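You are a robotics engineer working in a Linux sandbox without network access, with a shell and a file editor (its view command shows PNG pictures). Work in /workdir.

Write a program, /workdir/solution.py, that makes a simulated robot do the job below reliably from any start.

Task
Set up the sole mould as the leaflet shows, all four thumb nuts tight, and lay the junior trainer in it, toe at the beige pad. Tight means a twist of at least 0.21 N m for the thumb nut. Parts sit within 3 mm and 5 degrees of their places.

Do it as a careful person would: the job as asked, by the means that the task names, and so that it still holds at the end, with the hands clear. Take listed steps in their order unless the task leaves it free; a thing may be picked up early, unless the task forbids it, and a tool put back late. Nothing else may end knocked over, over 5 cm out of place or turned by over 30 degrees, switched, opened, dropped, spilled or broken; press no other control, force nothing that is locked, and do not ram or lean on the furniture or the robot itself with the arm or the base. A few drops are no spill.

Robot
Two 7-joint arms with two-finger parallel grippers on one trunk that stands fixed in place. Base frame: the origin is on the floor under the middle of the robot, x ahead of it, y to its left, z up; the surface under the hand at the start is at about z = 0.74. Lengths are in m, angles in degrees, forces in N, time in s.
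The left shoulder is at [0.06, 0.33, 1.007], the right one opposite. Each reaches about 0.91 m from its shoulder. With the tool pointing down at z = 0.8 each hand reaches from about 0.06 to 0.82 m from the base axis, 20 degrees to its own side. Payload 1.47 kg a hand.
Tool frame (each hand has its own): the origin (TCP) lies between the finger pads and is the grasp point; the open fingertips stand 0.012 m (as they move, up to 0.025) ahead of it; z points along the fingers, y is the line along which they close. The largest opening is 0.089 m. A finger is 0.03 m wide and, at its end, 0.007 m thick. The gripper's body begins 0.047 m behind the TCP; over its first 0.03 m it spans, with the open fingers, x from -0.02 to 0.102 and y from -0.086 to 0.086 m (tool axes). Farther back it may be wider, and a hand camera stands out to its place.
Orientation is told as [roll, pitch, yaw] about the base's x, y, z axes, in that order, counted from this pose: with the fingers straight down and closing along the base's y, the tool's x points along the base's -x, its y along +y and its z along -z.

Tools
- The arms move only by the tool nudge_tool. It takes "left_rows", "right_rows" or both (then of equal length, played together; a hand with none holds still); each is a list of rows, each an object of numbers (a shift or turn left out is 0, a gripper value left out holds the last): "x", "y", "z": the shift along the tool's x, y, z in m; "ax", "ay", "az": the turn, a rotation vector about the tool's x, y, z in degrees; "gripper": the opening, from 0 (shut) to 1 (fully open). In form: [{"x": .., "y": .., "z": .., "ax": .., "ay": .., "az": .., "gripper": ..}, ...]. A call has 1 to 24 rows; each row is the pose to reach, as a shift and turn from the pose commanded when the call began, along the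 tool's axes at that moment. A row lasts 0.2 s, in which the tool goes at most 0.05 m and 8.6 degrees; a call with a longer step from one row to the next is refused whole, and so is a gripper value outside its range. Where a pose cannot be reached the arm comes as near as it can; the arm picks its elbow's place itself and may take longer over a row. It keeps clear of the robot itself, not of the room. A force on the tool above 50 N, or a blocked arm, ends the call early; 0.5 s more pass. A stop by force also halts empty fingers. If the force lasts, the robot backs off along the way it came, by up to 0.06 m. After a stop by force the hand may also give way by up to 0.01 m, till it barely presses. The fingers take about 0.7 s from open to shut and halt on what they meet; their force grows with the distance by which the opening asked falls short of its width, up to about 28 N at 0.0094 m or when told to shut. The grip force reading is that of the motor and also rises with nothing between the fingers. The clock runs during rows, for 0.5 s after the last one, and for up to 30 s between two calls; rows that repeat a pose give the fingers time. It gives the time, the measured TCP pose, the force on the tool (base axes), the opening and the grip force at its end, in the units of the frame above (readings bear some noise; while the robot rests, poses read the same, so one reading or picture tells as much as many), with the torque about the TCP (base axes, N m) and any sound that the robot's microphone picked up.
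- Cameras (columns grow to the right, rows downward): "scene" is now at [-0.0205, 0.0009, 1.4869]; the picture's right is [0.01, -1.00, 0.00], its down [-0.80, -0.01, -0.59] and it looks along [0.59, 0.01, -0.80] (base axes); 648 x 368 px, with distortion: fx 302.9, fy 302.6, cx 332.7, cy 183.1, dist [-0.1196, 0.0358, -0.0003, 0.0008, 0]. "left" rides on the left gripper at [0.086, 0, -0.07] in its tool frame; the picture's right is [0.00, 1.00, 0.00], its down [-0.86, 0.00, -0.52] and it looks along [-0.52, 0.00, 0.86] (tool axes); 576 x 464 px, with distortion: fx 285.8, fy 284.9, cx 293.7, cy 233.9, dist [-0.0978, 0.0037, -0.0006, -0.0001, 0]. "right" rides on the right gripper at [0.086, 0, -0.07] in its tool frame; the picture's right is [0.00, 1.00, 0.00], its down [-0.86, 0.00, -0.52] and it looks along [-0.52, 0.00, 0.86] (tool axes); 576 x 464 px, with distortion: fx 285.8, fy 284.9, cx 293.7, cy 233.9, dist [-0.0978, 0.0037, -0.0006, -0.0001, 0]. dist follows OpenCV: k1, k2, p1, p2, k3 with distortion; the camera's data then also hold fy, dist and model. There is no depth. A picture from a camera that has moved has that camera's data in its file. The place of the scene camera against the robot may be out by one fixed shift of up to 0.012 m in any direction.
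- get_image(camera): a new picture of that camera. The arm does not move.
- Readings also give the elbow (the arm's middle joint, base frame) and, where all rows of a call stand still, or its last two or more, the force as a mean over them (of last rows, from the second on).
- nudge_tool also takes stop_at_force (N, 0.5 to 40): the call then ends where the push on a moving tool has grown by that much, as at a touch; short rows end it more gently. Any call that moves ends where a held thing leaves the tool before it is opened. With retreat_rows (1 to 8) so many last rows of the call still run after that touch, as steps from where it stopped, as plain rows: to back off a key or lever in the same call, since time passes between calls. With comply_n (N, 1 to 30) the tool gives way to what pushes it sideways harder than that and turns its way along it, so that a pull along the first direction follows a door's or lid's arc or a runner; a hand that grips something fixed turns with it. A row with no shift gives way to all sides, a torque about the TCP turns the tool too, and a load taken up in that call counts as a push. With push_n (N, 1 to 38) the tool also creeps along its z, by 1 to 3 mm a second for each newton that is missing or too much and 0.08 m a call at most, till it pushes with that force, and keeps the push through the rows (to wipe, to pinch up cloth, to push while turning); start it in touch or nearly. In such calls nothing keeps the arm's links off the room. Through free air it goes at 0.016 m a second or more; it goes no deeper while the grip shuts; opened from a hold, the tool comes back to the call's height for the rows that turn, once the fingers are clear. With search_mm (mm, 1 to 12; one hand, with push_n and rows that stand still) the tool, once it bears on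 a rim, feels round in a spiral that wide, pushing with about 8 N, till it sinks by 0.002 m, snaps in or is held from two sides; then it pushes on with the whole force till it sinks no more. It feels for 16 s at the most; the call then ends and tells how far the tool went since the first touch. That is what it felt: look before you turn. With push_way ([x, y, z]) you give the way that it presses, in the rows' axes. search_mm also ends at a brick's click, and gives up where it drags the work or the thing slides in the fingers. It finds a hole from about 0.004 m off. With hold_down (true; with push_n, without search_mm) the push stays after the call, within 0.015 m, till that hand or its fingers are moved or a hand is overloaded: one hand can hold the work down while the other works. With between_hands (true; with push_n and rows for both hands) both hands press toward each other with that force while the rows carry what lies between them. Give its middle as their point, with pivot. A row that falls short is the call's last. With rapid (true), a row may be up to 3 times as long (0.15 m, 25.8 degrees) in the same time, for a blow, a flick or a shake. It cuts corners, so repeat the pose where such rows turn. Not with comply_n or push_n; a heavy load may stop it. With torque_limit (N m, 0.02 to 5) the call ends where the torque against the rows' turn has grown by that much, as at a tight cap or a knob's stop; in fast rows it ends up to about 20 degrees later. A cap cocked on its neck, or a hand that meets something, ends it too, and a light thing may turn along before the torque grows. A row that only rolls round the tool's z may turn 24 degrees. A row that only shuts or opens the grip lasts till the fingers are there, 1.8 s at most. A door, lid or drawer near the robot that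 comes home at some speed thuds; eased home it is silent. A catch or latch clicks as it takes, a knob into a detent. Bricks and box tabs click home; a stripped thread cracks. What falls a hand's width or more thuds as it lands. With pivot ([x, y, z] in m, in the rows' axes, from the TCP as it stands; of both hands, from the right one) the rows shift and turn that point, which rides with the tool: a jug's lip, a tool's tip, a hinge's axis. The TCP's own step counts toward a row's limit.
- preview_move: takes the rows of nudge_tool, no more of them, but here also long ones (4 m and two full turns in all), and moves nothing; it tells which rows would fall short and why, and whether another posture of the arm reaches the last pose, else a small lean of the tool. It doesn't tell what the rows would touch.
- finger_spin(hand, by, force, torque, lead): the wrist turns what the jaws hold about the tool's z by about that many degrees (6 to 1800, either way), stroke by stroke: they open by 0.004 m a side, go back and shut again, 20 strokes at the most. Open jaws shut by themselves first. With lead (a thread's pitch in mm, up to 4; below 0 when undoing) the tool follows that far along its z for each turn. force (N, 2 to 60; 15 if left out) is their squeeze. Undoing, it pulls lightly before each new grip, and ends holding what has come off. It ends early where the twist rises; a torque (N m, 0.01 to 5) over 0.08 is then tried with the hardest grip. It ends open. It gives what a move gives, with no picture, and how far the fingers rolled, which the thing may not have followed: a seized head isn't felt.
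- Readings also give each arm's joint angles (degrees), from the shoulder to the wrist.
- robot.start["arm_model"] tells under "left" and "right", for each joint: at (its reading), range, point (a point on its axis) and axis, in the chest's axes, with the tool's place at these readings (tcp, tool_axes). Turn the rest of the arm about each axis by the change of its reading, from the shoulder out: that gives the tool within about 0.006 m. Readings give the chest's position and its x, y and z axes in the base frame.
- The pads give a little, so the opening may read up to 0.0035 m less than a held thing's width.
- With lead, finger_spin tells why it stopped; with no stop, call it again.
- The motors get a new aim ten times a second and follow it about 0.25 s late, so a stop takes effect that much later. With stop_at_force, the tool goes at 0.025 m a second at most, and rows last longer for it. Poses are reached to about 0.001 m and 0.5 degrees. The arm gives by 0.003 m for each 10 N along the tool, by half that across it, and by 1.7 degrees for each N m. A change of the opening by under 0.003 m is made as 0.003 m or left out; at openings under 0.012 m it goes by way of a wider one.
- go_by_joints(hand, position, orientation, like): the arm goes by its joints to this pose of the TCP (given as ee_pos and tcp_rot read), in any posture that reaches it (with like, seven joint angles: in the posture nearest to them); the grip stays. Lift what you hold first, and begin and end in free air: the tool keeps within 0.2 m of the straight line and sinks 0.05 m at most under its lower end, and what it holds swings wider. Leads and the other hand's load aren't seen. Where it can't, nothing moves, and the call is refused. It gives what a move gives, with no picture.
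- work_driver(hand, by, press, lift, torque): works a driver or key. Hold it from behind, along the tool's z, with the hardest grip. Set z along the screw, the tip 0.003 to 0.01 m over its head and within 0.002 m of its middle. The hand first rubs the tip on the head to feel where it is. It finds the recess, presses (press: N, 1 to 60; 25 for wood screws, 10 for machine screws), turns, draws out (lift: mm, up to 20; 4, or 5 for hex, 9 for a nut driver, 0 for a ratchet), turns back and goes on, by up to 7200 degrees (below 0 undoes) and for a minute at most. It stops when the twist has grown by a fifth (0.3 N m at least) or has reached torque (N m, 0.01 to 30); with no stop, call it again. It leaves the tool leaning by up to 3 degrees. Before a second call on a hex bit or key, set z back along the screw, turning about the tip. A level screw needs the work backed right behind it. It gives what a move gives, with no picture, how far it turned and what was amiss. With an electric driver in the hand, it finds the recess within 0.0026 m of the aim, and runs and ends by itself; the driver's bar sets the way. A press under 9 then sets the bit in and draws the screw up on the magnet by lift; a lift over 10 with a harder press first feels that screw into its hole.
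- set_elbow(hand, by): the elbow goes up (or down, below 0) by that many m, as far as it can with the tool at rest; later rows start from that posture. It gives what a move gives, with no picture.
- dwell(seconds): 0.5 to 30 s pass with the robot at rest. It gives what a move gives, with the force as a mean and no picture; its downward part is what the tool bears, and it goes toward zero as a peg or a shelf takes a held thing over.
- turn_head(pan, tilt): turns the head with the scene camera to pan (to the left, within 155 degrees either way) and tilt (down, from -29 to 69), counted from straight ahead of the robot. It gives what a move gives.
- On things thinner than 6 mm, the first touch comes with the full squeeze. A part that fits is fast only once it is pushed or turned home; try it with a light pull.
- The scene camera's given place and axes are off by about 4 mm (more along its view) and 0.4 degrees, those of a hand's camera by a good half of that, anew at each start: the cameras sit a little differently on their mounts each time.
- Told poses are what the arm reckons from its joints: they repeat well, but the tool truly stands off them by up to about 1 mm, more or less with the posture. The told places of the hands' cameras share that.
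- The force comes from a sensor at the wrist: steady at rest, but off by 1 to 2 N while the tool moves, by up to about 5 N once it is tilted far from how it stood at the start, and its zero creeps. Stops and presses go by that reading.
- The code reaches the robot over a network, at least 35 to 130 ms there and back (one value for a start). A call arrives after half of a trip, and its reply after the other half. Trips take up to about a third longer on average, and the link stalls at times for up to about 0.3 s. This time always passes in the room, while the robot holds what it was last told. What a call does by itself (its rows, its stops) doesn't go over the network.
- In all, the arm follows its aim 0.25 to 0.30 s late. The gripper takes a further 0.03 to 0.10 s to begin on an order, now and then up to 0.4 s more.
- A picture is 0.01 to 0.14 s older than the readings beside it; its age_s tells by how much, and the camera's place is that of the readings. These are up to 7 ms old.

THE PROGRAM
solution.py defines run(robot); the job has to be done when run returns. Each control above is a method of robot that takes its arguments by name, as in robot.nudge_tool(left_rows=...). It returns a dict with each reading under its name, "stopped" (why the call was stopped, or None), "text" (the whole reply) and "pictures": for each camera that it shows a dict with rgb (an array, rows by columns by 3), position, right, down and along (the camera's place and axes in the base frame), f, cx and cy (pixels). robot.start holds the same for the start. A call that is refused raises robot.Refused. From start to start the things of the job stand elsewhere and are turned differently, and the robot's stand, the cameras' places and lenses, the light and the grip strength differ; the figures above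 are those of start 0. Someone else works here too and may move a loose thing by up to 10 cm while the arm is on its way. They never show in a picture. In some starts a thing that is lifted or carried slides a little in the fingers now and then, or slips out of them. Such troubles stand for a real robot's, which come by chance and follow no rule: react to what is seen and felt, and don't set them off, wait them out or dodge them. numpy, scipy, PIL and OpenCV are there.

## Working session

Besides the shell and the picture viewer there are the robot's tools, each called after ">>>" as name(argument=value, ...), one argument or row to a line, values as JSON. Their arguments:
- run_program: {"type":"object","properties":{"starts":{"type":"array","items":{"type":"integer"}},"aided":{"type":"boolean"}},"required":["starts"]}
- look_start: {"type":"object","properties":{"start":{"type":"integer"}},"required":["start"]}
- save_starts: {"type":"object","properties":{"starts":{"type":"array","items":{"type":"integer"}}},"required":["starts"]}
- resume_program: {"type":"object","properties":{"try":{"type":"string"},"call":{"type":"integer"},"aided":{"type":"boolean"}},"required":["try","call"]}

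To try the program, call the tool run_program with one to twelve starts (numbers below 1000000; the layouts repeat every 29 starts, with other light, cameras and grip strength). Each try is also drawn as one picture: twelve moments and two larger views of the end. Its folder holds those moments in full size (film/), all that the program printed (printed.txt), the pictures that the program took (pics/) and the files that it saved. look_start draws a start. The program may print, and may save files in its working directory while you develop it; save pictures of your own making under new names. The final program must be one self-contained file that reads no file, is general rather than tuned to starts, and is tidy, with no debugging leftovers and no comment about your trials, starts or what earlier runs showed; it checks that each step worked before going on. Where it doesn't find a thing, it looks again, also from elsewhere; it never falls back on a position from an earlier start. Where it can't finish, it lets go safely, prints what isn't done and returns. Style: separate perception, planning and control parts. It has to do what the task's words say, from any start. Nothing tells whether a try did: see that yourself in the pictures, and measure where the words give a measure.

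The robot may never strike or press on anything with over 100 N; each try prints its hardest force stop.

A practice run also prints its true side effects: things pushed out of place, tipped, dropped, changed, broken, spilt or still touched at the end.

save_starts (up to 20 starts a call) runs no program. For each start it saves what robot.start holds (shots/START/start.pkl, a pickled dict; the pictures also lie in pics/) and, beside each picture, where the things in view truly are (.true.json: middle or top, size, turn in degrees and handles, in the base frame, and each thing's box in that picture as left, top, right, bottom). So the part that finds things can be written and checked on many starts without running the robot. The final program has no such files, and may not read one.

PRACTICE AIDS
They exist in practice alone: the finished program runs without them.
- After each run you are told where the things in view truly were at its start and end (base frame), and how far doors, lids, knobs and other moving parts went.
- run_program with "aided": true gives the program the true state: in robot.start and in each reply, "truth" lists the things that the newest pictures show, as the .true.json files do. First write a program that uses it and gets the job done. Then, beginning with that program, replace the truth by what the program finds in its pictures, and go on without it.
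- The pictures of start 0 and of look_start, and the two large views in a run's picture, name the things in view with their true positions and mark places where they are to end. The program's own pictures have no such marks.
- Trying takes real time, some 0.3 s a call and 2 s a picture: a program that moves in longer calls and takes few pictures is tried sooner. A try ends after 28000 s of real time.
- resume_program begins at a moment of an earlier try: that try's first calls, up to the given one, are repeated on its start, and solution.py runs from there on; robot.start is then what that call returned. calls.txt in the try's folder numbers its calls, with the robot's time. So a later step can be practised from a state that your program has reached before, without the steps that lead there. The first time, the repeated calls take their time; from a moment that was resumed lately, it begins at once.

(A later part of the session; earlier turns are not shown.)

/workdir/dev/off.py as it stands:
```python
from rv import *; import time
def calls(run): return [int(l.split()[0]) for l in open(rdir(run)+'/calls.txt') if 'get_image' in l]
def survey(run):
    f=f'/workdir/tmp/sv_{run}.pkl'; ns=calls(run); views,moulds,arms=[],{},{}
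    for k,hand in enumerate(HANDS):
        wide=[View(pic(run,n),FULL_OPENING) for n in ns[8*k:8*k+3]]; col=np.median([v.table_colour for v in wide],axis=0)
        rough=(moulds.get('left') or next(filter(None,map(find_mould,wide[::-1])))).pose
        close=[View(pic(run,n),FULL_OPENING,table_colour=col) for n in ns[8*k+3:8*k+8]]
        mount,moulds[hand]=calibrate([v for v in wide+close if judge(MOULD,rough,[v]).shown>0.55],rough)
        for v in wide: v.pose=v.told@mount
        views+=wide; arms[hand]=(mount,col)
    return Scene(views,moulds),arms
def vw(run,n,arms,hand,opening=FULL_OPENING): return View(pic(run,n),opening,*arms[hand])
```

```bash
cd /workdir/dev; sed -n 340,664p parts/c_perception.py
```

```text
    return [flat_pose(x, y, floor, yaw) for _, x, y, yaw in sorted(places, reverse=True)[:count + 2]]


def credible(sightings, views, known, least):
    """The distinct sightings that have their colour and this much support, and are none of the known things."""
    for sighting in sightings:
        face = apply(sighting.pose, sighting.shape.face)
        sighting.support *= min(1.0, max(view.share(sighting.shape.colour, face) for view in views) / 0.6)
    return distinct([sighting for sighting in sightings if sighting.support > least and sighting.shown > 0.55
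                     and not any(overlap(sighting, thing) for thing in known)])


def detect(shape, view, count=1, near=None, within=0.42, floor=TABLE_Z, known=(), least=GOOD_SUPPORT):
    """Finds up to so many things of this shape that stand on the floor, best first."""
    near = view.pose[:3, 3] if near is None else near
    sightings = [settle(shape, pose, [view]) for pose in likely_poses(shape, view, count, near, within, floor, known)]
    return credible([s for s in sightings if np.linalg.norm((s.place - near)[:2]) < within],
                    [view], known, least)[:count]


def overlap(first, second):
    """Whether two sightings claim the same space, given that one view may put a thing too high."""
    small, large = sorted((first, second), key=lambda sighting: sighting.shape.extent)
    level = 0.5 if large.shape is MOULD else 0.3        # a block's foot may be in a pocket
    inner = apply(inverse(large.pose) @ small.pose, small.shape.face * (1, 1, level))
    doubt = 0.03 if large.shape.tilts and not large.amiss else 0.013 if small.shape.kind is large.shape.kind else 0.002
    return np.mean((large.shape.room(inner) < 0.5) & (inner[:, 2] > -doubt)) > 0.35


def distinct(sightings):
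    """Of sightings that claim the same space, keeps the best; one that explains more marks is better."""
    def merit(sighting):
        marks = len(sighting.shape.holes + sighting.shape.marks)
        return sighting.support * (0.6 + 0.4 * sighting.shown) + 0.1 * min(marks, 2)

    kept = []
    for sighting in sorted(sightings, key=merit, reverse=True):
        if not any(overlap(sighting, other) for other in kept):
            kept.append(sighting)
    return kept


def find_mould(view):
    """The mould in a picture of a camera that is not yet set right, or None."""
    found = [sighting for offset in (0, -0.006, 0.006)
             for sighting in detect(MOULD, view, floor=TABLE_Z + offset, least=0.4)]
    return max(found, key=lambda sighting: sighting.support, default=None)


def solve_mount(views, apparent, frame):
    """The camera's mounting error and the mould's pose that best explain where it appears in each view."""
    spread = np.array([3, 3, 5, 0.3, 0.3, 0.3, 10, 10, 0.01, 0.05, 0.05, 3])
    motion = np.zeros(12)
    for _ in range(3):
        pose = frame @ motion_pose(motion[6:])
        rows, targets = [np.diag(1 / spread)], [-motion / spread]
        for view, seen in zip(views, apparent):
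            view.pose = view.told @ motion_pose(motion[:6])
            matched = view.pose @ seen
            _, points, slopes, offset, weight = view.edge_equations(MOULD.edges, matched, 1.5)
            offset += (slopes * (points - apply(pose @ inverse(matched), points))).sum(1)
            both = np.hstack([-motion_rows(points, slopes, view.pose), motion_rows(points, slopes, pose)])
            rows.append(both * weight[:, None])
            targets.append(offset * weight)
        motion += np.linalg.lstsq(np.vstack(rows), np.concatenate(targets), rcond=None)[0]
    return motion_pose(motion[:6]), frame @ motion_pose(motion[6:])


def calibrate(views, rough):
    """From views of the mould at several turns of the hand: the camera's mounting error and the mould."""
    mount, pose = make_pose(UP * (rough[2, 3] - TABLE_Z)), flat_pose(*rough[:2, 3], TABLE_Z, yaw_of(rough))
    for shifts in ((-5, 0, 5), (-3, 0, 3), (-1, 1)):
        starts = [(x, y, (x - y) / 2, 0, 0, 0) for x, y in itertools.product(shifts, repeat=2)]
        fits = []
        for view in views:
            view.pose = view.told @ mount
            fits.append(best_fit(fit_pose(MOULD, pose, [view], (20, 20, 10, 0.2, 0.2, 2), start=start,
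                                          reaches=(7, 6, 5, 4, 3, 2, 2)) for start in starts))
        good = [(view, inverse(view.pose) @ fit.pose) for view, fit in zip(views, fits)
                if fit.support > 0.8 * max(fit.support for fit in fits)]
        mount, pose = solve_mount(*zip(*good), flat_pose(*pose[:2, 3], TABLE_Z, yaw_of(pose)))
        for view in views:
            view.pose = view.told @ mount
        mould = max((judge(MOULD, pose @ flat_pose(0, 0, 0, yaw), views) for yaw in (0, 180)),
                    key=lambda way: way.support)
        pose = mould.pose
    return mount, mould


def votes(views, colour, grid, known=()):
    """For each point of a grid, the share of the views that see it in this colour."""
    seen = sum(view.shows(grid).astype(float) for view in views)
    share = sum(sample(view.mask(colour), view.project(grid)) for view in views) / np.maximum(seen, 1)
    for thing in known:
        share[thing.room(grid * (1, 1, 0) + UP * TABLE_Z) < 2] = 0
    return share


def find_leaflet(views, mould):
    """The leaflet's board, which hides the table beyond the mould and leans back from its foot."""
    local = level_grid((-0.6, 0.185), (0.6, 0.4), 0.004, 0.0)
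    grid = apply(mould.pose, local)
    hidden = (votes(views, "table", grid) < 0.3).astype(np.uint8)
    hidden = cv2.morphologyEx(cv2.medianBlur(hidden, 5), cv2.MORPH_OPEN, np.ones((13, 13), np.uint8))
    labels = cv2.connectedComponents(hidden)[1]
    paper = np.bincount(labels.ravel(), (votes(views, "paper", grid) * (labels > 0)).ravel())
    if paper.max() < 300:
        return []
    board = labels == paper.argmax()
    columns = np.nonzero(board.any(0))[0]
    foot = local[board.argmax(0)[columns], columns, :2]
    dx, dy, x, y = cv2.fitLine(foot.astype(np.float32), cv2.DIST_L1, 0, 0.001, 0.001).ravel()
    ends = foot[np.abs(foot[:, 1] - y - (foot[:, 0] - x) * dy / dx) < 0.02, 0]
    middle = (ends.min() + ends.max()) / 2
    hinge = flat_pose(middle, y + (middle - x) * dy / dx, 0, np.degrees(np.arctan(dy / dx)))
    pose = mould.pose @ hinge @ make_pose(rotation=turn((LEAFLET_SLOPE, 0, 0))) @ flat_pose(0, 0.16, 0)
    return [Sighting(Shape("leaflet", "paper", 6, oblong(0, 0, np.ptp(ends) / MM + 16, 330)), pose)]


def find_rails(views, grid, known):
    """The wooden rails that the clamp plates may lie on."""
    wood = (votes(views, "wood", grid + UP * 0.01, known) > 0.4).astype(np.uint8)
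    rails = []
    for contour in cv2.findContours(wood, cv2.RETR_EXTERNAL, cv2.CHAIN_APPROX_SIMPLE)[0]:
        if cv2.contourArea(contour) > 12:
            outline = grid[contour[:, 0, 1], contour[:, 0, 0], :2]
            middle = outline.mean(0)
            shape = Shape("rail", "wood", 12, oblong(0, 0, 10, 10), bulk=[((outline - middle) / MM, 12)])
            rails.append(Sighting(shape, flat_pose(*middle, TABLE_Z)))
    return rails


def follow_up(thing, view, floor):
    """A closer fit of a thing that lies about where it is believed to; flat on the floor, if that suits."""
    shape, pose = thing.shape, thing.pose
    if shape.tilts or tilt_of(pose) > 2.5 or abs(pose[2, 3] - floor) > 0.003:
        free = fit_pose(shape, pose, [view], ON_RAILS if shape.tilts else (20, 20, 1, 1, 1, 20), reaches=WIDE_REACHES)
        pose = free.pose
        if tilt_of(pose) > 1.5 or abs(pose[2, 3] - floor) > 0.002:
            return free
    flat = flat_pose(*pose[:2, 3], floor, yaw_of(pose))
    return best_fit(fit_pose(shape, flat, [view], (20, 20, 0.1 + 5 * shape.extent, 0.1, 0.1, 20), reaches=reaches)
                    for reaches in (WIDE_REACHES[2:], (14, 12) + WIDE_REACHES))


def stray(shape, pose, other):
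    """How far the thing's rim is, at the most, from where it would be in the other pose."""
    rim = shape.edges[:shape.rim_count, :3] * (1, 1, 0)
    return min(np.linalg.norm(apply(pose, rim) - apply(alike, rim), axis=1).max()
               for alike in (shape.alike(other) if shape.symmetry else [make_pose(other[:3, 3], pose[:3, :3])]))


def find_swing(shape, taken, tool, view, squash):
    """How far a held shoe has swung toe up: the angle at which its last best covers the patch of its colour."""
    if tool[:3, 0] @ taken[:3, 1] > 0:      # from over the toe, the gripper hides the last
        return 0
    pivot = make_pose(apply(tool, UP * 0.04), taken[:3, :3] @ turn(UP * -90))

    def match(angle):
        pose = pivot @ make_pose(rotation=turn((0, angle, 0))) @ inverse(pivot) @ taken
        rim = seen_edges(shape, pose, view, (0, squash), inverse(pose) @ pivot)[0][:shape.rim_count, :3]
        cover = cv2.fillPoly(np.zeros_like(view.free), [view.project(apply(pose, rim)).round().astype(np.int32)], 1)
        return ((view.mask("shaded last") - 0.5) * cover * view.free).sum()

    return max(sorted(range(-40, 41), key=abs), key=match)


def find_held(shape, taken, tool, view, squash):
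    """A thing between the fingers, and whether it has slid or swung from the pose it was taken in."""
    pads = make_pose(apply(tool, UP * 0.018), tool[:3, :3] @ turn((0, -slant_of(tool), 0)))
    hold, droop = Hold(pads, squash), 12 * shape.extent
    firm = fit_pose(shape, taken, [view], (1, 0.6, 0.15, 0.2, droop, 1.5), reaches=(5, 4, 3, 2, 1.5), hold=hold)
    if firm.support > GOOD_SUPPORT and abs((firm.place - taken[:3, 3]) @ pads[:3, 0]) < 0.0018:
        return firm, False
    slides = itertools.product((0, 5, -5), (0, 3, 6, 10, -4), (0, 7, -7, 15, -15, 25, -25))
    starts = sorted(((x, 0, z, 0, swing, 0) for x, z, swing in slides),
                    key=lambda start: np.linalg.norm(np.multiply(start, (3, 0, 1, 0, 0.5, 0))))
    slid = best_fit(fit_pose(shape, taken, [view], (1, 0.6, 5, 0.2, 8, 1.5), start, WIDE_REACHES, hold)
                    for start in starts)
    return (slid, True) if slid.support > max(firm.support - 0.03, FAIR_SUPPORT) else (firm, False)


def fit_resting(shape, pose, views):
    return fit_pose(shape, pose, views, (1.5, 1.5, 0.15 + 6 * shape.extent, 0.2, 0.2, 2), reaches=(5, 4, 3, 2, 1.5))


def find_resting(shape, pose, views):
    """The thing, if it rests in this pose or within the play of a seat; otherwise None."""
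    fit = fit_resting(shape, pose, views)
    near = np.linalg.norm(fit.place - pose[:3, 3]) < 0.003 and gap(fit.pose, pose)[1] < 4.5
    return fit if near and fit.support > FAIR_SUPPORT else None


def find_about(shape, pose, views):
    """From views at several angles, a thing that is roughly at this pose but may be higher or askew."""
    starts = [(0, 0, z, x, y, 0) for x, y in ((0, 0), (11, 0), (-11, 0), (0, 11), (0, -11)) for z in (0, 6, -6, 12)]
    best = Sighting(shape, pose)
    while best.support < SURE_SUPPORT:
        fit = best_fit(fit_pose(shape, best.pose, views, ASKEW, start, WIDE_REACHES) for start in starts)
        if fit.support < best.support + 0.02:
            break
        best = fit
    return best


def seconded(sighting, views):
    """The sighting with no more support than two views give it, since one alone does not tell its height."""
    singly = [judge(sighting.shape, sighting.pose, [view], sighting.warp) for view in views]
    sighting.support = min(sighting.support, sorted(one.support * (one.shown > 0.55) for one in singly)[-2])
    return sighting


def find_lost(kind, views, near, known, guess=None):
    """From views at several angles, a thing near this point, whichever way up and whatever it lies on."""
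    def likely(floors):
        shapes = [kind] + [shape for shape in FALLEN_OVER if shape.kind is kind]
        return [(shape, pose) for shape, view, floor in itertools.product(shapes, views, floors)
                for pose in likely_poses(shape, view, 1, near, 0.25, TABLE_Z + floor, known)]

    def sound(sightings, least):
        return credible([seconded(sighting, views) for sighting in sightings], views, known, least)

    found = sound((settle(shape, pose, views) for shape, pose in likely([0])), GOOD_SUPPORT)
    if not found or found[0].support < 0.85:
        seated = [(kind, mould.pose @ seat.pose) for mould in known if mould.shape is MOULD
                  for seat in ALL_SEATS if seat.shape is kind]
        rough = [fit_pose(shape, pose, views, ASKEW, reaches=WIDE_REACHES) for shape, pose in seated + likely(FLOORS)]
        rough = sorted((s for s in rough if sound([s], 0.15)), key=lambda s: -s.support)[:8]
        askew = [find_about(s.shape, s.pose, views) for s in rough + [guess] if s and s.shape.kind is kind]
        above = [s for s in askew if apply(s.pose, s.shape.hull)[:, 2].min() > TABLE_Z - 0.004]
        least = GOOD_SUPPORT if kind.symmetry == 1 else 0.8     # among other things a plain outline is soon mistaken
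        found = distinct(found + sound(above, least))
    return found[0] if found else None


def in_plain_view(thing, view, things):
    """Whether most of the thing's edges are in the picture, with none of the other things in front."""
    edges = apply(thing.pose, thing.shape.edges[:, :3])
    rays = edges + unit(view.pose[:3, 3] - edges) * np.arange(0.004, 0.13, 0.004)[:, None, None]
    hidden = [(other.room(rays) < 0.5).any(0) for other in things if other is not thing]
    return np.mean(view.shows(edges) & ~np.any(hidden, axis=0)) > 0.65


def is_upset(thing, views):
    """Whether views at several angles show that a thing has gone from its place, or sits askew there."""
    resting = fit_resting(thing.shape, thing.pose, views)
    if not 0.35 < resting.support < SURE_SUPPORT:
        return resting.support < SURE_SUPPORT
    about = find_about(thing.shape, thing.pose, views)
    better = about.support > max(resting.support + 0.1, GOOD_SUPPORT)
    return better and stray(thing.shape, about.pose, thing.pose) > SEAT_PLAY


class Scene:
    """What is known of the table and of the things on it."""

    def __init__(self, views, moulds):
        self.moulds = {hand: mould.pose for hand, mould in moulds.items()}     # as each hand measures it
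        mould = moulds[HANDS[0]]
        self.fixtures = [mould] + find_leaflet(views, mould)
        self.loose, self.fitted = [], {}
        self.take_in(views)
        self.grid = level_grid((0.3, -0.7), (1.0, 0.7), 0.004, TABLE_Z)
        self.rails = find_rails(views, self.grid, self.things)
        self.table = votes(views, "table", self.grid) > 0.3
        for thing in self.loose:
            if not thing.shape.tilts:       # under a plate there may be more of the rails
                self.table |= thing.room(self.grid) < 8

    @property
    def things(self):
        return self.fixtures + self.loose + list(self.fitted.values())

    def obstacles(self, without=None):
        return [thing for thing in self.things + self.rails if thing is not without]

    def missing(self, shape):
        return STOCK[shape] - sum(thing.shape.kind is shape for thing in self.things)

    def empty(self, seats, hand):
        """The seats that are still empty, once the things that rest in them count as fitted."""
        for seat in seats:
            pose = self.moulds[hand] @ seat.pose
            for thing in self.loose:
                if thing.shape is seat.shape and stray(seat.shape, thing.pose, pose) < SEAT_PLAY:
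                    self.loose.remove(thing)
                    thing.pose, self.fitted[seat] = pose, thing
                    break
        return [seat for seat in seats if seat not in self.fitted]

    def take_in(self, views, near=None, within=0.42):
        """Looks in the pictures for whatever is not accounted for."""
        for shape in STOCK:
            found, count = [], self.missing(shape)
            for view in views:
                if sum(s.support > SURE_SUPPORT and s.shown > 0.9 for s in found) < count:
                    found = distinct(found + detect(shape, view, count, near, within, known=self.things))
            self.loose += found[:count]

    def review(self, views):
        """Counts the fitted things that have been knocked from their seats as missing, and gives them."""
        upset = {}
        for seat, thing in self.fitted.items():
            plain = [view for view in views if in_plain_view(thing, view, self.things)]
            if len(plain) > 1 and is_upset(thing, plain):
                upset[seat] = thing
        return [self.fitted.pop(seat) for seat in upset]

    def check_up(self, view, target, floor):
        """Brings the loose things round the target up to date, and looks again for those that have gone."""
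        before = len(self.loose)
        for thing in list(self.loose):
            shape, face = thing.shape, apply(thing.pose, thing.shape.face)
            if np.linalg.norm(thing.place - target.place) > 0.12 + shape.extent or view.shows(face).mean() < 0.4:
                continue
            fit = follow_up(thing, view, floor)
            needed = min(FAIR_SUPPORT if thing.amiss else GOOD_SUPPORT, 0.75 * thing.support)
            if fit.support > (needed if thing is target else SURE_SUPPORT):
                thing.pose = fit.pose
            elif thing is target or view.share("table", face) > 0.4:
                self.loose.remove(thing)
        if len(self.loose) < before:
            self.take_in([view], target.place, 0.25)
```

```bash
cd /workdir/dev; cat parts/d_kin.py; cat parts/a_geometry.py | sed -n 20,117p; cat x_tr.py; cat t53.py
```

```text
# ======================================================================================
# Planning
# ======================================================================================

SHOULDERS = {"left": np.array([0.06, 0.33, 1.007]), "right": np.array([0.06, -0.33, 1.007])}
UPPER_ARM, FOREARM = 0.2977, 0.3512
WRIST_BACK, WRIST_ASIDE = 0.247, 0.076      # the wrist's middle, from the TCP
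REACH = 0.641                               # of the wrist's middle, from the shoulder


def lean_of(pose):
    """The level rotation vector that takes a tool pointing straight down to this direction."""
    axis = np.cross(-UP, pose[:3, 2])
    return unit(axis) * np.degrees(np.arctan2(np.linalg.norm(axis), -pose[2, 2]))


def wrist_of(hand, position, along):
    """The wrist's middle from the shoulder, and the direction across the tool away from the shoulder."""
    flange = position - WRIST_BACK * along - SHOULDERS[hand]
    outward = unit(flange - (flange * along).sum(-1, keepdims=True) * along)
    return flange - WRIST_ASIDE * outward, outward


def posture(hand, poses):
    """For tool poses: the arm's stretch (m), the wrist's bend and its roll (0 with the camera outward)."""
    across, along, position = poses[..., :3, 0], poses[..., :3, 2], poses[..., :3, 3]
    wrist, outward = wrist_of(hand, position, along)
    stretch = np.linalg.norm(wrist, axis=-1)
    corner = np.arccos(np.clip((FOREARM ** 2 + stretch ** 2 - UPPER_ARM ** 2) / (2 * FOREARM * stretch), -1, 1))
    bend = np.degrees(np.arctan2((wrist * outward).sum(-1), (wrist * along).sum(-1)) - corner) - 12.7
    roll = np.degrees(np.arctan2((np.cross(outward, across) * along).sum(-1), (outward * across).sum(-1)))
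    return stretch, bend, roll


def tool_pose(hand, position, lean=np.zeros(3), roll=0.0):
    along = turn(lean) @ -UP
    across = turn(along * roll) @ wrist_of(hand, np.asarray(position), along)[1]
    return make_pose(position, np.column_stack([across, np.cross(along, across), along]))


def within_reach(hand, pose):
    """The pose, drawn level toward the shoulder as far as the arm needs."""
    wrist = wrist_of(hand, pose[:3, 3], pose[:3, 2])[0]
    excess = np.linalg.norm(wrist[:2]) - np.sqrt((REACH + 0.003) ** 2 - wrist[2] ** 2)
    return shifted(pose, -unit(wrist * (1, 1, 0)) * max(excess, 0))


def sweep(hand, stops, roll, step=0.042, angle=7.5):
    """Rows through the stops, along which the wrist goes on from this roll without crossing its seam."""
    marks = []
    for stop in stops:
        plain = posture(hand, stop)[2]
        roll = roll + wrap(plain - roll) if abs(wrap(plain - roll)) < 15 else plain
        marks.append(np.r_[stop[:3, 3], lean_of(stop), roll])
    rows = []
    for start, end in itertools.pairwise(marks):
        def poses(count):
            return [tool_pose(hand, mark[:3], mark[3:6], mark[6]) for mark in np.linspace(start, end, count + 1)]

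        pace = max((np.array(gap(*pair)) / (step, angle)).max() for pair in itertools.pairwise(poses(6)))
        rows += [within_reach(hand, pose) for pose in poses(int(6 * pace) + 1)[1:]]
    return rows


def camera_above(x, y, height, heading):
    """A tool pose in which the free part of the picture looks straight down on (x, y)."""
    rotation = turn(UP * heading) @ turn((0, -15, 0)) @ np.diag([1.0, -1.0, -1.0])
    return make_pose(np.array([x, y, TABLE_Z + height]) - rotation @ CAMERA_PLACE, rotation)


def camera_toward(hand, point, distance, roll, lean, pitch=15):
    """A tool pose in which the camera sees the point at this pitch from the tool; a lean lifts the camera's side."""
    rotation = tool_pose(hand, point, roll=roll)[:3, :3] @ turn((0, lean, 0))
    sight = CAMERA_PLACE + distance * turn((0, -pitch, 0)) @ UP
    return make_pose(point - rotation @ sight, rotation)


def side_of(hand):
    return 1 if hand == "left" else -1


def parking_pose(hand):
    return tool_pose(hand, (0.51, 0.56 * side_of(hand), 1.03))


def survey_poses(hand):
    """Views of this hand's half of the table, from its end to the middle."""
    side = side_of(hand)
    return [camera_above(0.6, side * y + 0.03, 0.38, 90 * side) for y in (0.52, 0.32, 0.12)]


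def calibration_poses(hand, point):
    """Views of a point at very different rolls, leans and distances."""
    ways = ((0.24, 135, 0), (0.26, 70, 28), (0.21, 0, 0), (0.26, -70, 28), (0.24, -135, 0))
    return [camera_toward(hand, point, distance, roll * side_of(hand), lean) for distance, roll, lean in ways]


def search_poses(hand, point):
    """Views of a point from three sides."""
    return [within_reach(hand, camera_toward(hand, point, 0.29, roll, 4, pitch=24)) for roll in (120, 0, -120)]


# ======================================================================================
# Geometry
# ======================================================================================

MM = 0.001
UP = np.array([0.0, 0.0, 1.0])
TABLE_Z = 0.74
HANDS = ("left", "right")
HAND_DOWN = np.diag([-1.0, 1.0, -1.0])


def turn(vector):
    """Rotation matrix of a rotation vector in degrees."""
    return Rotation.from_rotvec(np.asarray(vector, float), degrees=True).as_matrix()


def turn_vector(matrix):
    return Rotation.from_matrix(matrix[..., :3, :3]).as_rotvec(degrees=True)


def make_pose(position=(0, 0, 0), rotation=np.eye(3)):
    pose = np.eye(4)
    pose[:3, :3], pose[:3, 3] = rotation, position
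    return pose


def flat_pose(x, y, z, yaw=0.0):
    return make_pose((x, y, z), turn(UP * yaw))


def inverse(pose):
    return make_pose(-pose[:3, :3].T @ pose[:3, 3], pose[:3, :3].T)


def apply(pose, points):
    return np.asarray(points) @ pose[:3, :3].T + pose[:3, 3]


def shifted(pose, shift):
    return make_pose(pose[:3, 3] + shift, pose[:3, :3])


def raised(pose, height):
    return shifted(pose, UP * height)


def yaw_of(pose):
    return np.degrees(np.arctan2(pose[1, 0], pose[0, 0]))


def tilt_of(pose):
    return np.degrees(np.arccos(np.clip(pose[2, 2], -1, 1)))


def slant_of(tool):
    """How far a tool leans about the line along which its fingers close."""
    return np.degrees(np.arctan2(tool[2, 0], -tool[2, 2]))


def wrap(angle):
    return (angle + 180) % 360 - 180


def unit(vector):
    return vector / np.maximum(np.linalg.norm(vector, axis=-1, keepdims=True), 1e-12)


def gap(first, second):
    """Distance and angle between two poses."""
    return (np.linalg.norm(first[:3, 3] - second[:3, 3]),
            np.linalg.norm(turn_vector(inverse(first) @ second)))


def blend(first, second, share):
    """The pose that lies this share of the way from the first to the second."""
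    step = inverse(first) @ second
    return first @ make_pose(step[:3, 3] * share, turn(turn_vector(step) * share))


def line(start, end, step, angle=5.0):
    """Poses on the straight way from start to end, no farther apart than the step and the angle."""
    count = int((np.array(gap(start, end)) / (step, angle)).max()) + 1
    return [blend(start, end, (k + 1) / count) for k in range(count)]


def at_height(points, z):
    return np.column_stack([points, np.full(len(points), z)])


def sample(image, pixels, interpolation=cv2.INTER_LINEAR):
    """The image's values at an array of (column, row) places; zero outside it."""
    flat = np.clip(pixels, -9, 9999).astype(np.float32).reshape(-1, 2)
    count = len(flat)
    grid = np.vstack([flat, np.zeros((512 - count % 512, 2), np.float32)]).reshape(-1, 512, 2)
    values = cv2.remap(image, grid, None, interpolation).reshape((-1,) + image.shape[2:])
    return values[:count].reshape(pixels.shape[:-1] + image.shape[2:])


def _do(self):
    arm=self.use('right')
    wide=[arm.look_from(p) for p in survey_poses('right')[:2]]
    th=Sighting(TRAINER,np.eye(4))
    def mk(y,low,lean):
        w=(66-0.32*low-12)*MM
        if lean==0:
            g=[make_pose((0,y*MM,low*MM+fingertip(w)),turn(UP*s)@HAND_DOWN) for s in (-90,90)]
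            return min([th.pose@x for x in g],key=lambda p:abs(posture('right',p)[2]))
        R=turn((-lean,0,0))@turn(UP*90)@HAND_DOWN
        return th.pose@make_pose(np.array([0,y,low])*MM-R@(-0.015,0,fingertip(w)),R)
    def see(tag):
        v=arm.look(); T=[t for t in _S.get('last') or [] if t['name']=='junior trainer']
        L('SEE',tag,[(t['centre'],t['yaw'],t['tilt']) for t in T])
        if tag=='before' and T: th.pose=flat_pose(*T[0]['centre'][:2],TABLE_Z,T[0]['yaw'])
    see('before')
    for y,low,lean in ((-22,55,0),(-22,45,0),(-22,35,0),(-23.5,55,0),(-20.5,55,0),(-22,50,0),(-22,55,30),(-22,40,30),(-22,25,30),(-22,15,40),(-22,6,45)):
        p=mk(y,low,lean); up=raised(p,(125-low)*MM)
        arm.move(raised(arm.aim,0.02),up,opening=FULL_OPENING)
        see('before')
        p=mk(y,low,lean); up=raised(p,(125-low)*MM); arm.move(up)
        ok=arm.feel(p,0.004); z0=arm.pose[2,3]; f0=arm.reading('force'); t0=arm.reading('ft_torque'); z1=(arm.pose[2,3]-p[2,3])*1000
        arm.grip(0)
        rel=inverse(th.pose)@arm.pose
        L('PROBE',y,low,lean,'ok',ok,'w %.1f'%(arm.opening*1000),'tip z %.1f'%((rel[2,3]-fingertip(arm.opening))*1000),rel[:2,3]*1000,'short %.1f'%z1,'F',(arm.reading('force')-f0)@th.pose[:3,:3],rel[:3,0])
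        a=arm.aim; arm.slide(raised(a,0.04),0.012); see('lifted')
        b=arm.aim; arm.follow([shifted(b,th.pose[:3,:3]@(d*.7,d*.7,0)) for d in (0.04,0.08,0.08,0.04,0,0)]*4); arm.follow([arm.aim]*24); arm.follow([arm.aim]*24)
        L('LIFTED w %.1f'%(arm.opening*1000),'F',(arm.reading('force')-f0)@th.pose[:3,:3],'T',(arm.reading('ft_torque')-t0)@th.pose[:3,:3])
        see('lifted')
        if arm.gripping: arm.feel(a,0.004,8)
        arm.grip(FULL_OPENING); arm.slide(up,0.01)
Job.do=_do
Job.left_to_do=lambda s:[]
from off import *
run='027_start206'; sc,arms=survey(run); ns=[n for n in calls(run) if n>630]; print(ns[:15])
ims=[]
for n in ns[:12]:
    v=vw(run,n,arms,'right'); im=np.clip(v.image,0,255).astype(np.uint8)[...,::-1].copy()
    if n in ns[:4]+ns[4:6]:
        m=np.zeros_like(im); m[v.tone[...,2]<-1.5]=(0,0,255); m[v.tone[...,0]<-0.45]=(255,0,0); m[v.free==0]//=3
        ims+= [cv2.resize(x,None,fx=.55,fy=.55,interpolation=cv2.INTER_AREA) for x in (im,m)]
cv2.imwrite('/workdir/tmp/a.png',mont(ims,4))
```

```bash
cd /workdir/dev; ./py t53.py; cat log.py; cat drop.py | head -70; cat res.py; cat build.py
```

```text
[634, 636, 638, 641, 643, 645, 648, 650, 652, 655, 657, 659, 662, 664, 666]
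# ---- DEV LOGGING (not part of the final program)
import time as _t, pickle as _pk, traceback as _tb, os as _os, base64 as _b64, zlib as _z
np.set_printoptions(precision=2,suppress=True,linewidth=220)
_F=open('log.txt','w'); _S={'n':0,'t':0,'truth':{}, 'job':None}
def L(*a): print('[%d %.0fs]'%(_S['n'],_S['t']),*a,file=_F,flush=True)
def _pp(P): return '%s yaw %.1f tilt %.1f'%(P[:3,3]*1000,yaw_of(P),tilt_of(P))
def _dd(A,B): return '%s %s'%((B[:3,3]-A[:3,3])*1000,turn_vector(B[:3,:3]@A[:3,:3].T))
class _R:
    def __init__(s,r): s.r=r; s.start=r.start; s.Refused=r.Refused
    def __getattr__(s,name):
        def f(**k):
            try: out=getattr(s.r,name)(**k)
            except s.Refused as e:
                _S['n']+=1; L('REFUSED',name,str(e)[:300]); raise
            _S['n']+=1; _S['t']=out.get('time',_S['t'])
            if name=='get_image':
                _S['last']=out.get('truth')
                for t in out.get('truth') or []:
                    if 'centre' in t: _S['truth'].setdefault(t['name'],[]).append((_S['n'],t['centre'],t.get('yaw'),t.get('tilt')))
            elif name!='preview_move':
                h='left' if 'left_rows' in k or k.get('hand')=='left' else 'right'
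                rows=k.get(h+'_rows',[]); snd={a:b for a,b in out.items() if 'sound' in a or 'heard' in a or 'microphone' in a}
                _S['n']>_LONG and _mi(Exception(),'long'); L('   .',name[:5],h[0],len(rows),{a:b for a,b in k.items() if 'rows' not in a and a!='hand'} or '',np.array(out[h+'_ee_pos'])*1000,'F',out[h+'_force'],'T',out[h+'_ft_torque'],'w',out[h+'_gripper_width'],out[h+'_finger_force'],'j',np.round(out[h+'_joint angles']).astype(int),('STOP '+out['stopped'][:150]) if out['stopped'] else '',('SOUND %s'%snd) if snd else '')
            return out
        return f
_NM={'sole pad':'brown sole pad'}
def _true(sh,P):
    c=apply(P,sh.middle); T=[t for t in _S.get('last') or [] if t['name']==_NM.get(sh.name,sh.kind.name) and 'centre' in t]
    if not T: return ''
    t=min(T,key=lambda t:np.linalg.norm(c-t['centre'])); p=360/max(1,sh.symmetry)
    return 'vs truth %s %.1f tilt %s'%((c-t['centre'])*1000,(yaw_of(P)-t['yaw']+p/2)%p-p/2,t.get('tilt'))
def _wrap(owner,name,post=None,pre=None):
    f=owner[name] if isinstance(owner,dict) else getattr(owner,name)
    def g(*a,**k):
        t=_t.process_time(); c=pre(*a,**k) if pre else None
        r=f(*a,**k)
        if post: post(r,c,_t.process_time()-t,*a,**k)
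        return r
    if isinstance(owner,dict): owner[name]=g
    else: setattr(owner,name,g)
_G=globals(); _REC=[]
def _rec(kind,shape,view,**k): _REC.append(dict(kind=kind,n=_S['n'],shape=shape.name,pose=view.pose,told=view.told,colour=view.table_colour,opening=_S['opening'],truth=_S.get('last'),**k))
_wrap(Arm,'look',lambda r,c,dt,arm:(_S.update(opening=arm.opening),r.__dict__.update(n=_S['n'],opening=arm.opening,truth=_S.get('last'))))
_wrap(_G,'find_held',lambda r,c,dt,sh,e,tool,v,q:(_rec('held',sh,v,expected=e,tool=tool,got=r[0].pose),L('  held',sh.name,'SLID' if r[1] else '','sup %.2f shown %.2f'%(r[0].support,r[0].shown),np.array(r[0].warp),'d(tool)',_dd(inverse(tool)@e,inverse(tool)@r[0].pose),_true(sh,r[0].pose),'%.1fs'%dt)))
_wrap(_G,'find_swing',lambda r,c,dt,sh,e,tool,v,q:(_rec('held',sh,v,expected=e,tool=tool,got=e),L('  swing',r,'squash %.0f'%q,_true(sh,e))))
def _rest(r,c,dt,sh,e,v):
    if _S.get('seats'): return
    _rec('near',sh,v[0],expected=e,got=r.pose if r else e); L('  rest',sh.name,*(('sup %.2f shown %.2f'%(r.support,r.shown),'d',_dd(e,r.pose)) if r else ('NONE',)),'goal',_true(sh,e))
_wrap(_G,'find_resting',_rest)
def _lost(r,c,dt,kind,views,near,known,guess=None):
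    _REC.append(dict(kind='lost',n=_S['n'],shape=kind.name,views=[dict(n=v.n,pose=v.pose,told=v.told,colour=v.table_colour,opening=v.opening,truth=v.truth) for v in views],near=near,state=_state(_S['job']),guess=guess and (guess.shape.name,guess.pose),got=r and (r.shape.name,r.pose)))
    _S['last']=sum((v.truth or [] for v in views),[])
    L('  LOST?',kind.name,*((r.shape.name,_pp(r.pose),'sup %.0f'%(100*r.support),_true(r.shape,r.pose)) if r else ('not found near',near*1000)),'%.1fs'%dt)
_wrap(_G,'find_lost',_lost)
_wrap(Scene,'check_up',lambda r,c,dt,s,v,t,f:(_rec('check',t.shape,v,expected=c[0],got=t.pose),L('  check',t.shape.name,'d',_dd(c[0],t.pose),'sup %.2f'%judge(t.shape,t.pose,[v]).support,_true(t.shape,t.pose),'LOST %s'%[x.shape.name for x in c[1] if x not in s.loose] if any(x not in s.loose for x in c[1]) else '','%.1fs'%dt)),lambda s,v,t,f:(t.pose,list(s.loose)))
def _review(r,c,dt,s,views):
    _REC.append(dict(kind='review',n=_S['n'],shape='',views=[dict(n=v.n,pose=v.pose,told=v.told,colour=v.table_colour,opening=v.opening,truth=v.truth) for v in views],state=c))
    L('  REVIEW',[t.shape.name for t in r],'%.1fs'%dt)
_wrap(Scene,'review',_review,lambda s,v:_state(_S['job']))
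_wrap(Scene,'take_in',lambda r,c,dt,s,*a,**k:L('  take_in',[(x.shape.name,_pp(x.pose),round(x.support,2)) for x in s.loose if x not in c] if c else len(s.loose),'missing',{sh.name:s.missing(sh) for sh in STOCK if s.missing(sh)},'%.1fs'%dt),lambda s,*a,**k:list(s.loose))
_wrap(_G,'calibrate',lambda r,c,dt,v,m:L('calib',len(v),r[0][:3,3]*1000,turn_vector(r[0]),_pp(r[1].pose),'%.2f'%r[1].support,'%.1fs'%dt))
def _state(job):
    sc=job.scene; seats_=[s for st in MOULD_STEPS+[NUT_SEATS,TRAINER_SEATS] for s in st]
    odd=lambda t:(t.shape.name,t.shape.colour,t.shape.height,t.shape.outline,t.shape.bulk,t.pose)
    return dict(moulds=sc.moulds,mould=sc.fixtures[0].pose,fix=[odd(t) for t in sc.fixtures[1:]],rails=[odd(t) for t in sc.rails],table=sc.table,
      loose=[(t.shape.name,t.pose) for t in sc.loose],fitted=[(seats_.index(s),t.pose) for s,t in sc.fitted.items()],tight=[seats_.index(s) for s in job.tight],
      arms={h:(a.mount,a.table_colour) for h,a in job.arms.items()})
def _scene(d):
    sc=Scene.__new__(Scene); seats_=[s for st in MOULD_STEPS+[NUT_SEATS,TRAINER_SEATS] for s in st]; m={s.name:s for s in [*STOCK,*FALLEN_OVER]}
    odd=lambda n,c,h,o,b,p:Sighting(Shape(n,c,h,o,bulk=b),p)
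    sc.moulds=d['moulds']; sc.fixtures=[Sighting(MOULD,d['mould'])]+[odd(*x) for x in d['fix']]; sc.rails=[odd(*x) for x in d['rails']]
    sc.table=d['table']; sc.grid=level_grid((0.3,-0.7),(1.0,0.7),0.004,TABLE_Z)
    sc.loose=[Sighting(m[n],p,1.0) for n,p in d['loose']]; sc.fitted={seats_[k]:Sighting(seats_[k].shape,p) for k,p in d['fitted']}
    return sc,{seats_[k] for k in d['tight']}
_ST={}; _MV=[]
_wrap(Arm,'_rows',lambda r,c,dt,a,poses,o:_MV.append(dict(n=_S['n']+1,hand=a.hand,aim=a.aim,before=a.pose,last=poses[-1],rows=len(poses),stopped=a.readings['stopped'])))
def _snap(*a,**k):
    _ST[_S['n']]=_state(_S['job']); _pk.dump(_ST,open('states.pkl','wb')); _pk.dump(_REC,open('rec.pkl','wb')); _pk.dump(_MV,open('moves.pkl','wb'))
def _plan(p,c,dt,sc,seats_,*a,**kw):
    if not p: return L('PLAN none',seats_[0].shape.name)
    L('PLAN',p.thing.shape.name,p.hand,'at %s lean %d skew %d cost %.1f open +%.0f'%((p.grip.pose[:2,3]*1000).round(),p.grip.lean,p.grip.skew,p.cost,(p.opening-p.grip.width)*1000),_pp(p.thing.pose),'->',_pp(p.goal),'' if p.seat in seats_ else 'RELAY','%.1fs'%dt)
_wrap(_G,'plan_transfer',_plan,_snap)
_wrap(_G,'plan_strokes',lambda r,c,dt,*a:L('STROKES',[(x.hand,x.grip.lean,int(x.heading),int(x.length)) for x in r],'%.1fs'%dt),_snap)
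_wrap(Load,'lower',lambda r,c,dt,s,g,e:L('  lower from',c,'to %.1f of %.1f'%(r*1000,e*1000),_dd(g,s.pose)),lambda s,g,e:_dd(g,s.pose))
_wrap(Spinner,'_meets',lambda r,c,dt,s,t:L('  meets',t,r,s.arm.readings['stopped'] and s.arm.readings['stopped'][:20]))
_wrap(Spinner,'leave',lambda r,c,dt,s:L('  nut turned %.0f'%s.turned))
class _Abort(BaseException): pass
_MOST=22; _LONG=1600
def _mi(s,*a):
    Exception.__init__(s,*a); L('MISHAP',*a); _S.setdefault('mis',[]).append((_S['n'],a[0][:60]))
    if len(_S['mis'])>_MOST or _S['n']>_LONG: raise _Abort()
Mishap.__init__=_mi
_wrap(Job,'__init__',lambda r,c,dt,s,*a:_S.update(job=s))
_run=run
def run(robot):
    t=_t.time(); L('cpus',_os.cpu_count())
    try: _run(_R(robot))
    except BaseException: L(_tb.format_exc()); print(_tb.format_exc()[-400:])
    if _S['job'].scene: _snap()
    _pk.dump(_S['truth'],open('truth.pkl','wb'))
    L('END'); print('t=%.0f calls %d cpu %.0f'%(_S['t'],_S['n'],_t.process_time()),[(n,m[4:40]) for n,m in _S.get('mis',[])[:8]])
# dev: lets things go in mid-carry to practise the recovery
_MOST=45; _LONG=1500; _PD=globals().get('_PD',0.5); _DONE={}; _RNG=[]
STATIONS_ALL=STATIONS
_search=Job.search
def _search2(self,kind,last_seen=None):
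    global STATIONS
    STATIONS=sorted(STATIONS_ALL,key=lambda s:np.linalg.norm(s-last_seen.place))[:2] if last_seen else STATIONS_ALL
    _search(self,kind,last_seen)
Job.search=_search2
_travel=Arm.travel
def _travel2(self,goal,points,obstacles,opening=None):
    job=_S['job']; load=job.load
    if not _RNG: _RNG.append(np.random.default_rng(int(abs(self.robot.start['left_ee_pos'][1])*1e4)+globals().get('_SEED',0)))
    if load and load.plan.seat.entry and _DONE.get(load.plan.seat.shape,-1)<len(job.scene.fitted):
        _DONE[load.plan.seat.shape]=len(job.scene.fitted)
        if _RNG[0].random()<_PD:
            rows=route(self.hand,self.aim,goal,self.roll,points,obstacles); k=int(_RNG[0].integers(0,len(rows)))*int(_RNG[0].random()>0.3)
            rows=(rows+rows[-1:]*3)[:k+4]
            if len(rows)>24: self.follow(rows[:-20]); rows=rows[-20:]
            self.follow(rows,[0]*(len(rows)-4)+[load.width+0.012]*4); self.grip(load.width+0.012); self.slide(raised(self.aim,0.03),0.015)
            L('TESTDROP',load.shape.name,'at',(rows[-3]@load.hold)[:3,3]*1000)
            if load.shape.top>0.03: self.slide(raised(self.aim,0.03),0.015)
            raise Mishap('--- test drop')
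    _travel(self,goal,points,obstacles,opening)
Arm.travel=_travel2
Job.tighten=lambda self,seat:None
_RES=_pk.loads(_z.decompress(_b64.b64decode(b'eJzt2ntcTHkfB/DpjkJWVG5PrCWKRC4lfqNy20mteh5rF42h2omhmiaeFrtWKe2OEscuaW1sq0WbXbxeeOzjpNYuctnUrvu1VRLF5vFCS8+Zy5ll6sycc+b8mpn8Pn+U38zv/L7v3+XM5aWV1hsteBY8RVZg7nLbRbGJksgETPFva0lUtAyTd1+cuCguaahwfqw0auiiRIksRiSVipIwuYNQGjU/dnGCTJo4X4ZtwOQ2yp6Y3G5xpKrLBkzAW40FWszD0rAwzF1gIbAWWKdiYju5TaQsKS5KcZFl9BgsfY3qeSu5hT8WEhLydhMR5Q8BT4bNSw9cGes+2yO1TAhCC3pua2yqB5sjHw30+ToIF/Rbu2bIzErgfOJQxrOmenzQ0WkndlYIQcZun4fXPgoHEUf2/cNTkAxyLC86v0gOB4NHdHY+kxkEXO/Hu74gxhkryrjNK6gGPJ15ADCCIbeRxnwglmFiW3F7xbzE9q/OqivhjFg+p1vW6VCQP1XQWzG+V5Z9XnBYCC52/HPHr+9XgsK1KSnPCad/9W8Dy38PBcX907xKPwsHA9z7bq/0TgH9so/FZ2aGA19hZOmGKSGgOqRHDtEfXO6f6+j9DT1notxGuYuYuKPcKjrm39gcYjPtJFGiaEkUsZ82caK4KCkmsG0+DweBpWoeRbbK8RYWKX+tiyzyG0GkcUGR4teILZGq5x8sUD2fq2nzyba6P/+V/ryFfHI8rTZfqz9fazy+Vj2+loev5eUr1mEOJh4gsE3FRLo2jLfpy7w04mBhT2/dbjh5C5zvNW3h8qoa/Iu6Ifvb768DkxaqDpZTh0UNheNEQNYkurtvYzDeONT+ZpbNarA/p5uL4mAVnXTLWlZVA07Ink58Sozj5hVQN+ZcLa0Nk2Ei4myJYiQJyq2yVvwTk1svjY2NxAQOurZJNYqT+vcbRdHKdNX8Jh/X6scn2+p+/Ff7O/G1riPbfK3+fK3xml2n5dHUJa9Tb1OzGQ5WzzAg15LHkySLXFJFT/C//M82+J8VFJHtRmV7ctGQr6qTtla78p8p24Ga9p/Ez6StoChsvOJxK/5DZXuspl2vbI/QjHe1QTGAl6Y9W9GtwaHo+lyi6dK9aO5qxeMXANn2cigZ5lDixo8fpvjHm0Xeyra7pt0jVdHfhz9W0T3Vu6iXsu3PH6ds+zZrd1ZcPozPH69sj1O3A/j+yvZITZscz1HZDuKTHrJN+lXtSfxfFcuR5Mcn22eV7VF8sv8m5Tz7a9rk+pH1yPHINlmP9JLtnsr5jNH0J+dPtsn1IdefXD+yTa43WX+v0tlH0yb3h/SS+0e2yf3NVrY9NftPPq86HxO02oGa/qrzNFHTVp23qZr6ZJv0kudRcYgFDvpeZ9T3u/YrQFmBk6f/+Ztaj//dj39/5YypjhcpXkcegMLJNz90KqT3xqB8nZGJ5kmimt9y0yIsBHsIq6Pccp73y2/Iy1t6Qw4IqNddEAUFBQUFBQUFBQUFBQUFxSRjwSCqzn9f+tLl5FCaX+QP5UWqrjz1/zjwLF4VQNK2bhAXZl5DbivOjxtuq+3Ia3gYWjGICzOICzOIy6A2i0uMuLrMKxn3MCAuzCAuxJjZKwPzIC7MIC7MIC7MIC7MIC7MIC7MIC7MIC7MIC7MIC7MGI3Lrgji0izM7ip0diEGcWEGcWEGcWEGcWEGcWEGcWHGiFw2ZRCXbmVWF5n/2TW2SUfQ6sJMG1hdxOUqiAsziAsziAszbYlreu62tLqmF8SFGcSFGcSFGcSFGcSFGcSFGcSFGcSFGcSFmTbKNZEptNHVNZEgLtcavTEvLTUX8ky45UJffC65NDfAVLitIOaY++qI5sB9aUzz4JKjcq+Fw4WFhXoYzIMLEQvrhQyOlWsubCysVwbERVzERdyWRjUjLsS119RnztXxlQI6l5vVpb0BJsClOSXT4NKck0lwmc1Mn4dzLhczZliFGy63QMoyBpZDXF1VEBdCEBdmEBdmEBdqzIuLVhdqEBdmOOIaPF2mZcxidREXZsyMa2avDGa2uogLM68p1+DpMq6DuJzHzA6DXi7d+ibCZTwQpzzKKi2Xo13cVA4D43G49VGWaRtcpnea0VeXnsBkuAzH4dZHWYbqMNCrbxrcZm39A0FhNqvSRg4D44E45VFWQVwIQVyYee25UL1ccQ2fL9MyXHEheptr29Qft1A+28JAWqNR9dBbmN1VuqNnNL1WysJsJ8mOa0FbS/U3iUy5zL5McMVgy2X6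8byVQ0uHuIiLuMbhUnmhz4NjLmwv4poel3osY3IZfswzOpfhAsN/hdPJ1TkVDrn0r+OWC1vL9lZr+YsUWy17Ls0ZNPeyPrbUWg6/uHN3VzFZXC0ug/8H5MxrAJe+lksuo84suZx5W4HL5fLyWuUwcOZlxDX+aWDGpTNcy6vLmZeTUTSjmT+XWy+noda2wldJ5tHFNcEgLswgLswgLswgLsy0Aa4Je9sA16gePU+bmFdPcZPTcsBtvTmw+hOCZp1g6RjH1M6untDhmhC/DXJNKEbgGjI8Da4pLbbBq9u6Z6fNcfW/K8L0tVDOEK7Jra7eAWDRWq6mh6tPY3ZcczoMjA+PYTH86Or6E0+DeS2VM/As6OjC+drrOwx0Pt3reZ4xSF899qdBX+/W4L78tP7B9b3r0XX+PaKeejC5jKN/t6i5dL6YcmGkHcPvNKi8lgrqutNM6vOYgW8TDF9GOIjBXIg2iopmzqVLaP2zYMjqGkFrMNcEVpcegcVZNzzsV5fd3WlgDDgMFkY4voZxWz3sz65RgrjkyJyMoj0o4mpG5mQc7UHhcOHcAzBXl5NhtAdFrwzwgrgwg7gwg7gwg7gwg7gwg7gwg7gwYxQu+wLG4BowPuLqLWnItehWgxjEhRnEhRnEhRnEhRnEhRnz4raoRVyOgrgwg7gQ07K2Ra4pzIGC22oxOgAFBQUFBQUFBQXFlILJsHlyG0lsbEIUNgdzl3dakLg4JlbqJpOKYhZHSTGxrbi9gLcaE9unYWGYu8BCYC2wTsXEXdMDV767ryl6lLgO7zL9vN+VB+X41nNJBz4fWnsk+UKdR4l7Jcg/kfvz5QfloPupoO0jiX6Djn2UMikvGD/l5rI5xfUaLstMXLaigzfw3f9s5KD3BLib/7XhTU314K+Tv15+97tqoFv+ACjsqZi8Y4IkViaLinSbH7tEj7j8qP+Frrzv8PELVg6++Gc9/ktZjPhknhc+ekJ12N2+1WD6kvEDicfB0PsXbnQj+rkdmBN3O2UYuCOKkubWHMWvd9x1NnW+Nz4kd8vPhw4Owcs3BV9XiAUTH9sv+ZquWDxPl3H2l9035vbfCWJTj//c+3E9npn7S3z6rXtHdliCvt8fqgIH93xaTDwOel0uXKXo9/16n3WSAjfQ+ZshnvmHS/FOzk0DsHVuuOzpoOf7nj46UlGf3agw3vqo5mp0Hl1jlNw2OkaxqopTIeDpAse6z/ZILROC0IKe2xqJQpsjHw30+ToID3oUXNxtZiVwPnEo41lTPT7o6LQTOyuEIGO3z8NrH4WD3+QZV6NnJIMcy4vOL5LDweARnZ3PZAYB1/vxri+IcbIrRm1OBHdoggWWbIw3Dn1ytXQGtdHVu6J8xMADlMbixSUBu8fTNtroMvoNUBpxtREnjflDXfKF72mM4NERpREnjZVr43plT9+Lq424h8qIk0ap3656wKdttGCzjrG+ZY5XCv+gXMdPlqaflntSr6NLl+tpt+ivoxUbY5jf8F2HX9ykNP5wt8+lS32pjZJT+c8T6But2RhHFX5wKfYH6nVcNvlwvwnBmr1uZjx+5ZjPUvp7bcvG6LrneEKoxS1Ko6Dire4NM6iNvTdl7GpH39iezT1T0C+uwvdd6num7vBxjx/HfQ+o7pkOVTX76+jvdQddxojlc7plnQ4F+VMFvRVje2XZ5wWHheC7rNpt7zmrEhSuTUl5Ttj9q38bWP57KCjun+ZV+lk42D427T9ffL4D75d9LD4zMxz4CiNLN0wJAdUhPXKI/mD42SmPPX1pG+3Z7PWkiUFfvTO6mnKvb4wJWbGjjPo1vOFcnwon+nvtsPEdW9VDbBbUr92u3rcfX6Nc0D1n/3Xuk6ZkQLWgeVldxh8eTRvbkdUbzkWrAa46FjT4WPCYS7XUC7p85PO+b22qoWvsxGrTpW8PnvLwGqXxntXwPvb/W0VpPFPy2OXMetrGLrqMJRGSEP8dVWDYH7Xlz7OrNHsdNXmyZPTYq2CKT+1PjdlVuNAtYvU4oh+51zlO27K9RXngriNPWpE+E9Tc+ykirskdJ/f69PHudqVPaRvf0GUsVhlxtREnjcWnVu328NcYQYTKiJPGrCv5V8cWYniNyojfVhk151HYNGCC6Blto6Mu44+uTsU3bW+A6as9sY/31mrWsah0/ujPbe+A9WFbqlfsrcW9l5YvqST6kcbpQvet72dswV2z2uWUrZoJds21liTtHKwxzr64cFPBX7SNnXUZj6iMuNqIe6uNobZ1m5psNEYwQmXES9TGDkumH3yz17egh8qIb1UZ8Rq18eT0s+80NNI1RsltZDEfiGXEB1+5tUi6KAFbgbmLdX7iaNfHy/IJUehjxwdOnyYK8SX/tbtyDMwF3r6Zw1eeG453XX5lwTdJQiB/Iryh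uNG6C1zLb/Tm4+3+GfTWjTveuNRvEX583Fx82IpZVeXj+AALv79V0W+14L1hU6/Pw+nAm/usiIaj3DLaB0tfo3rMSuwUEhLydhMR5Q8Bj7gwPdAhPqEsoEdFu0D7O26B6q8oLrrmu1zWsEexsAHTMgZc2BaGr6+e5REYHApm1ZRczE8LBZ72CwvOrAsDU0HuL7VEvwPpjed3zI0H8Wuq7p9fEwpyL36x4FtZKL7Mzq5TsjAetzu40OOe4pPBY+cPnwTNp7VRLc/3GTEbH0ldwLIuPQMzc0arZ5OYOPT/NNZUJQ==')))
def _restore(self):
    self.scene,self.tight=_scene(_RES)
    for h,a in self.arms.items(): a.mount,a.table_colour=_RES['arms'][h]
Job.survey=_restore
import glob,sys
src=''.join(open(f).read() for f in sorted(glob.glob('/workdir/dev/parts/*.py')))
open('/workdir/dev/sol.py','w').write(src.rstrip()+'\n')
if len(sys.argv)>1:
    extra=''.join('\n\n'+open('/workdir/dev/'+f).read() for f in sys.argv[1:] if f!='final')
    open('/workdir/solution.py','w').write(src.rstrip()+'\n'+extra)
```

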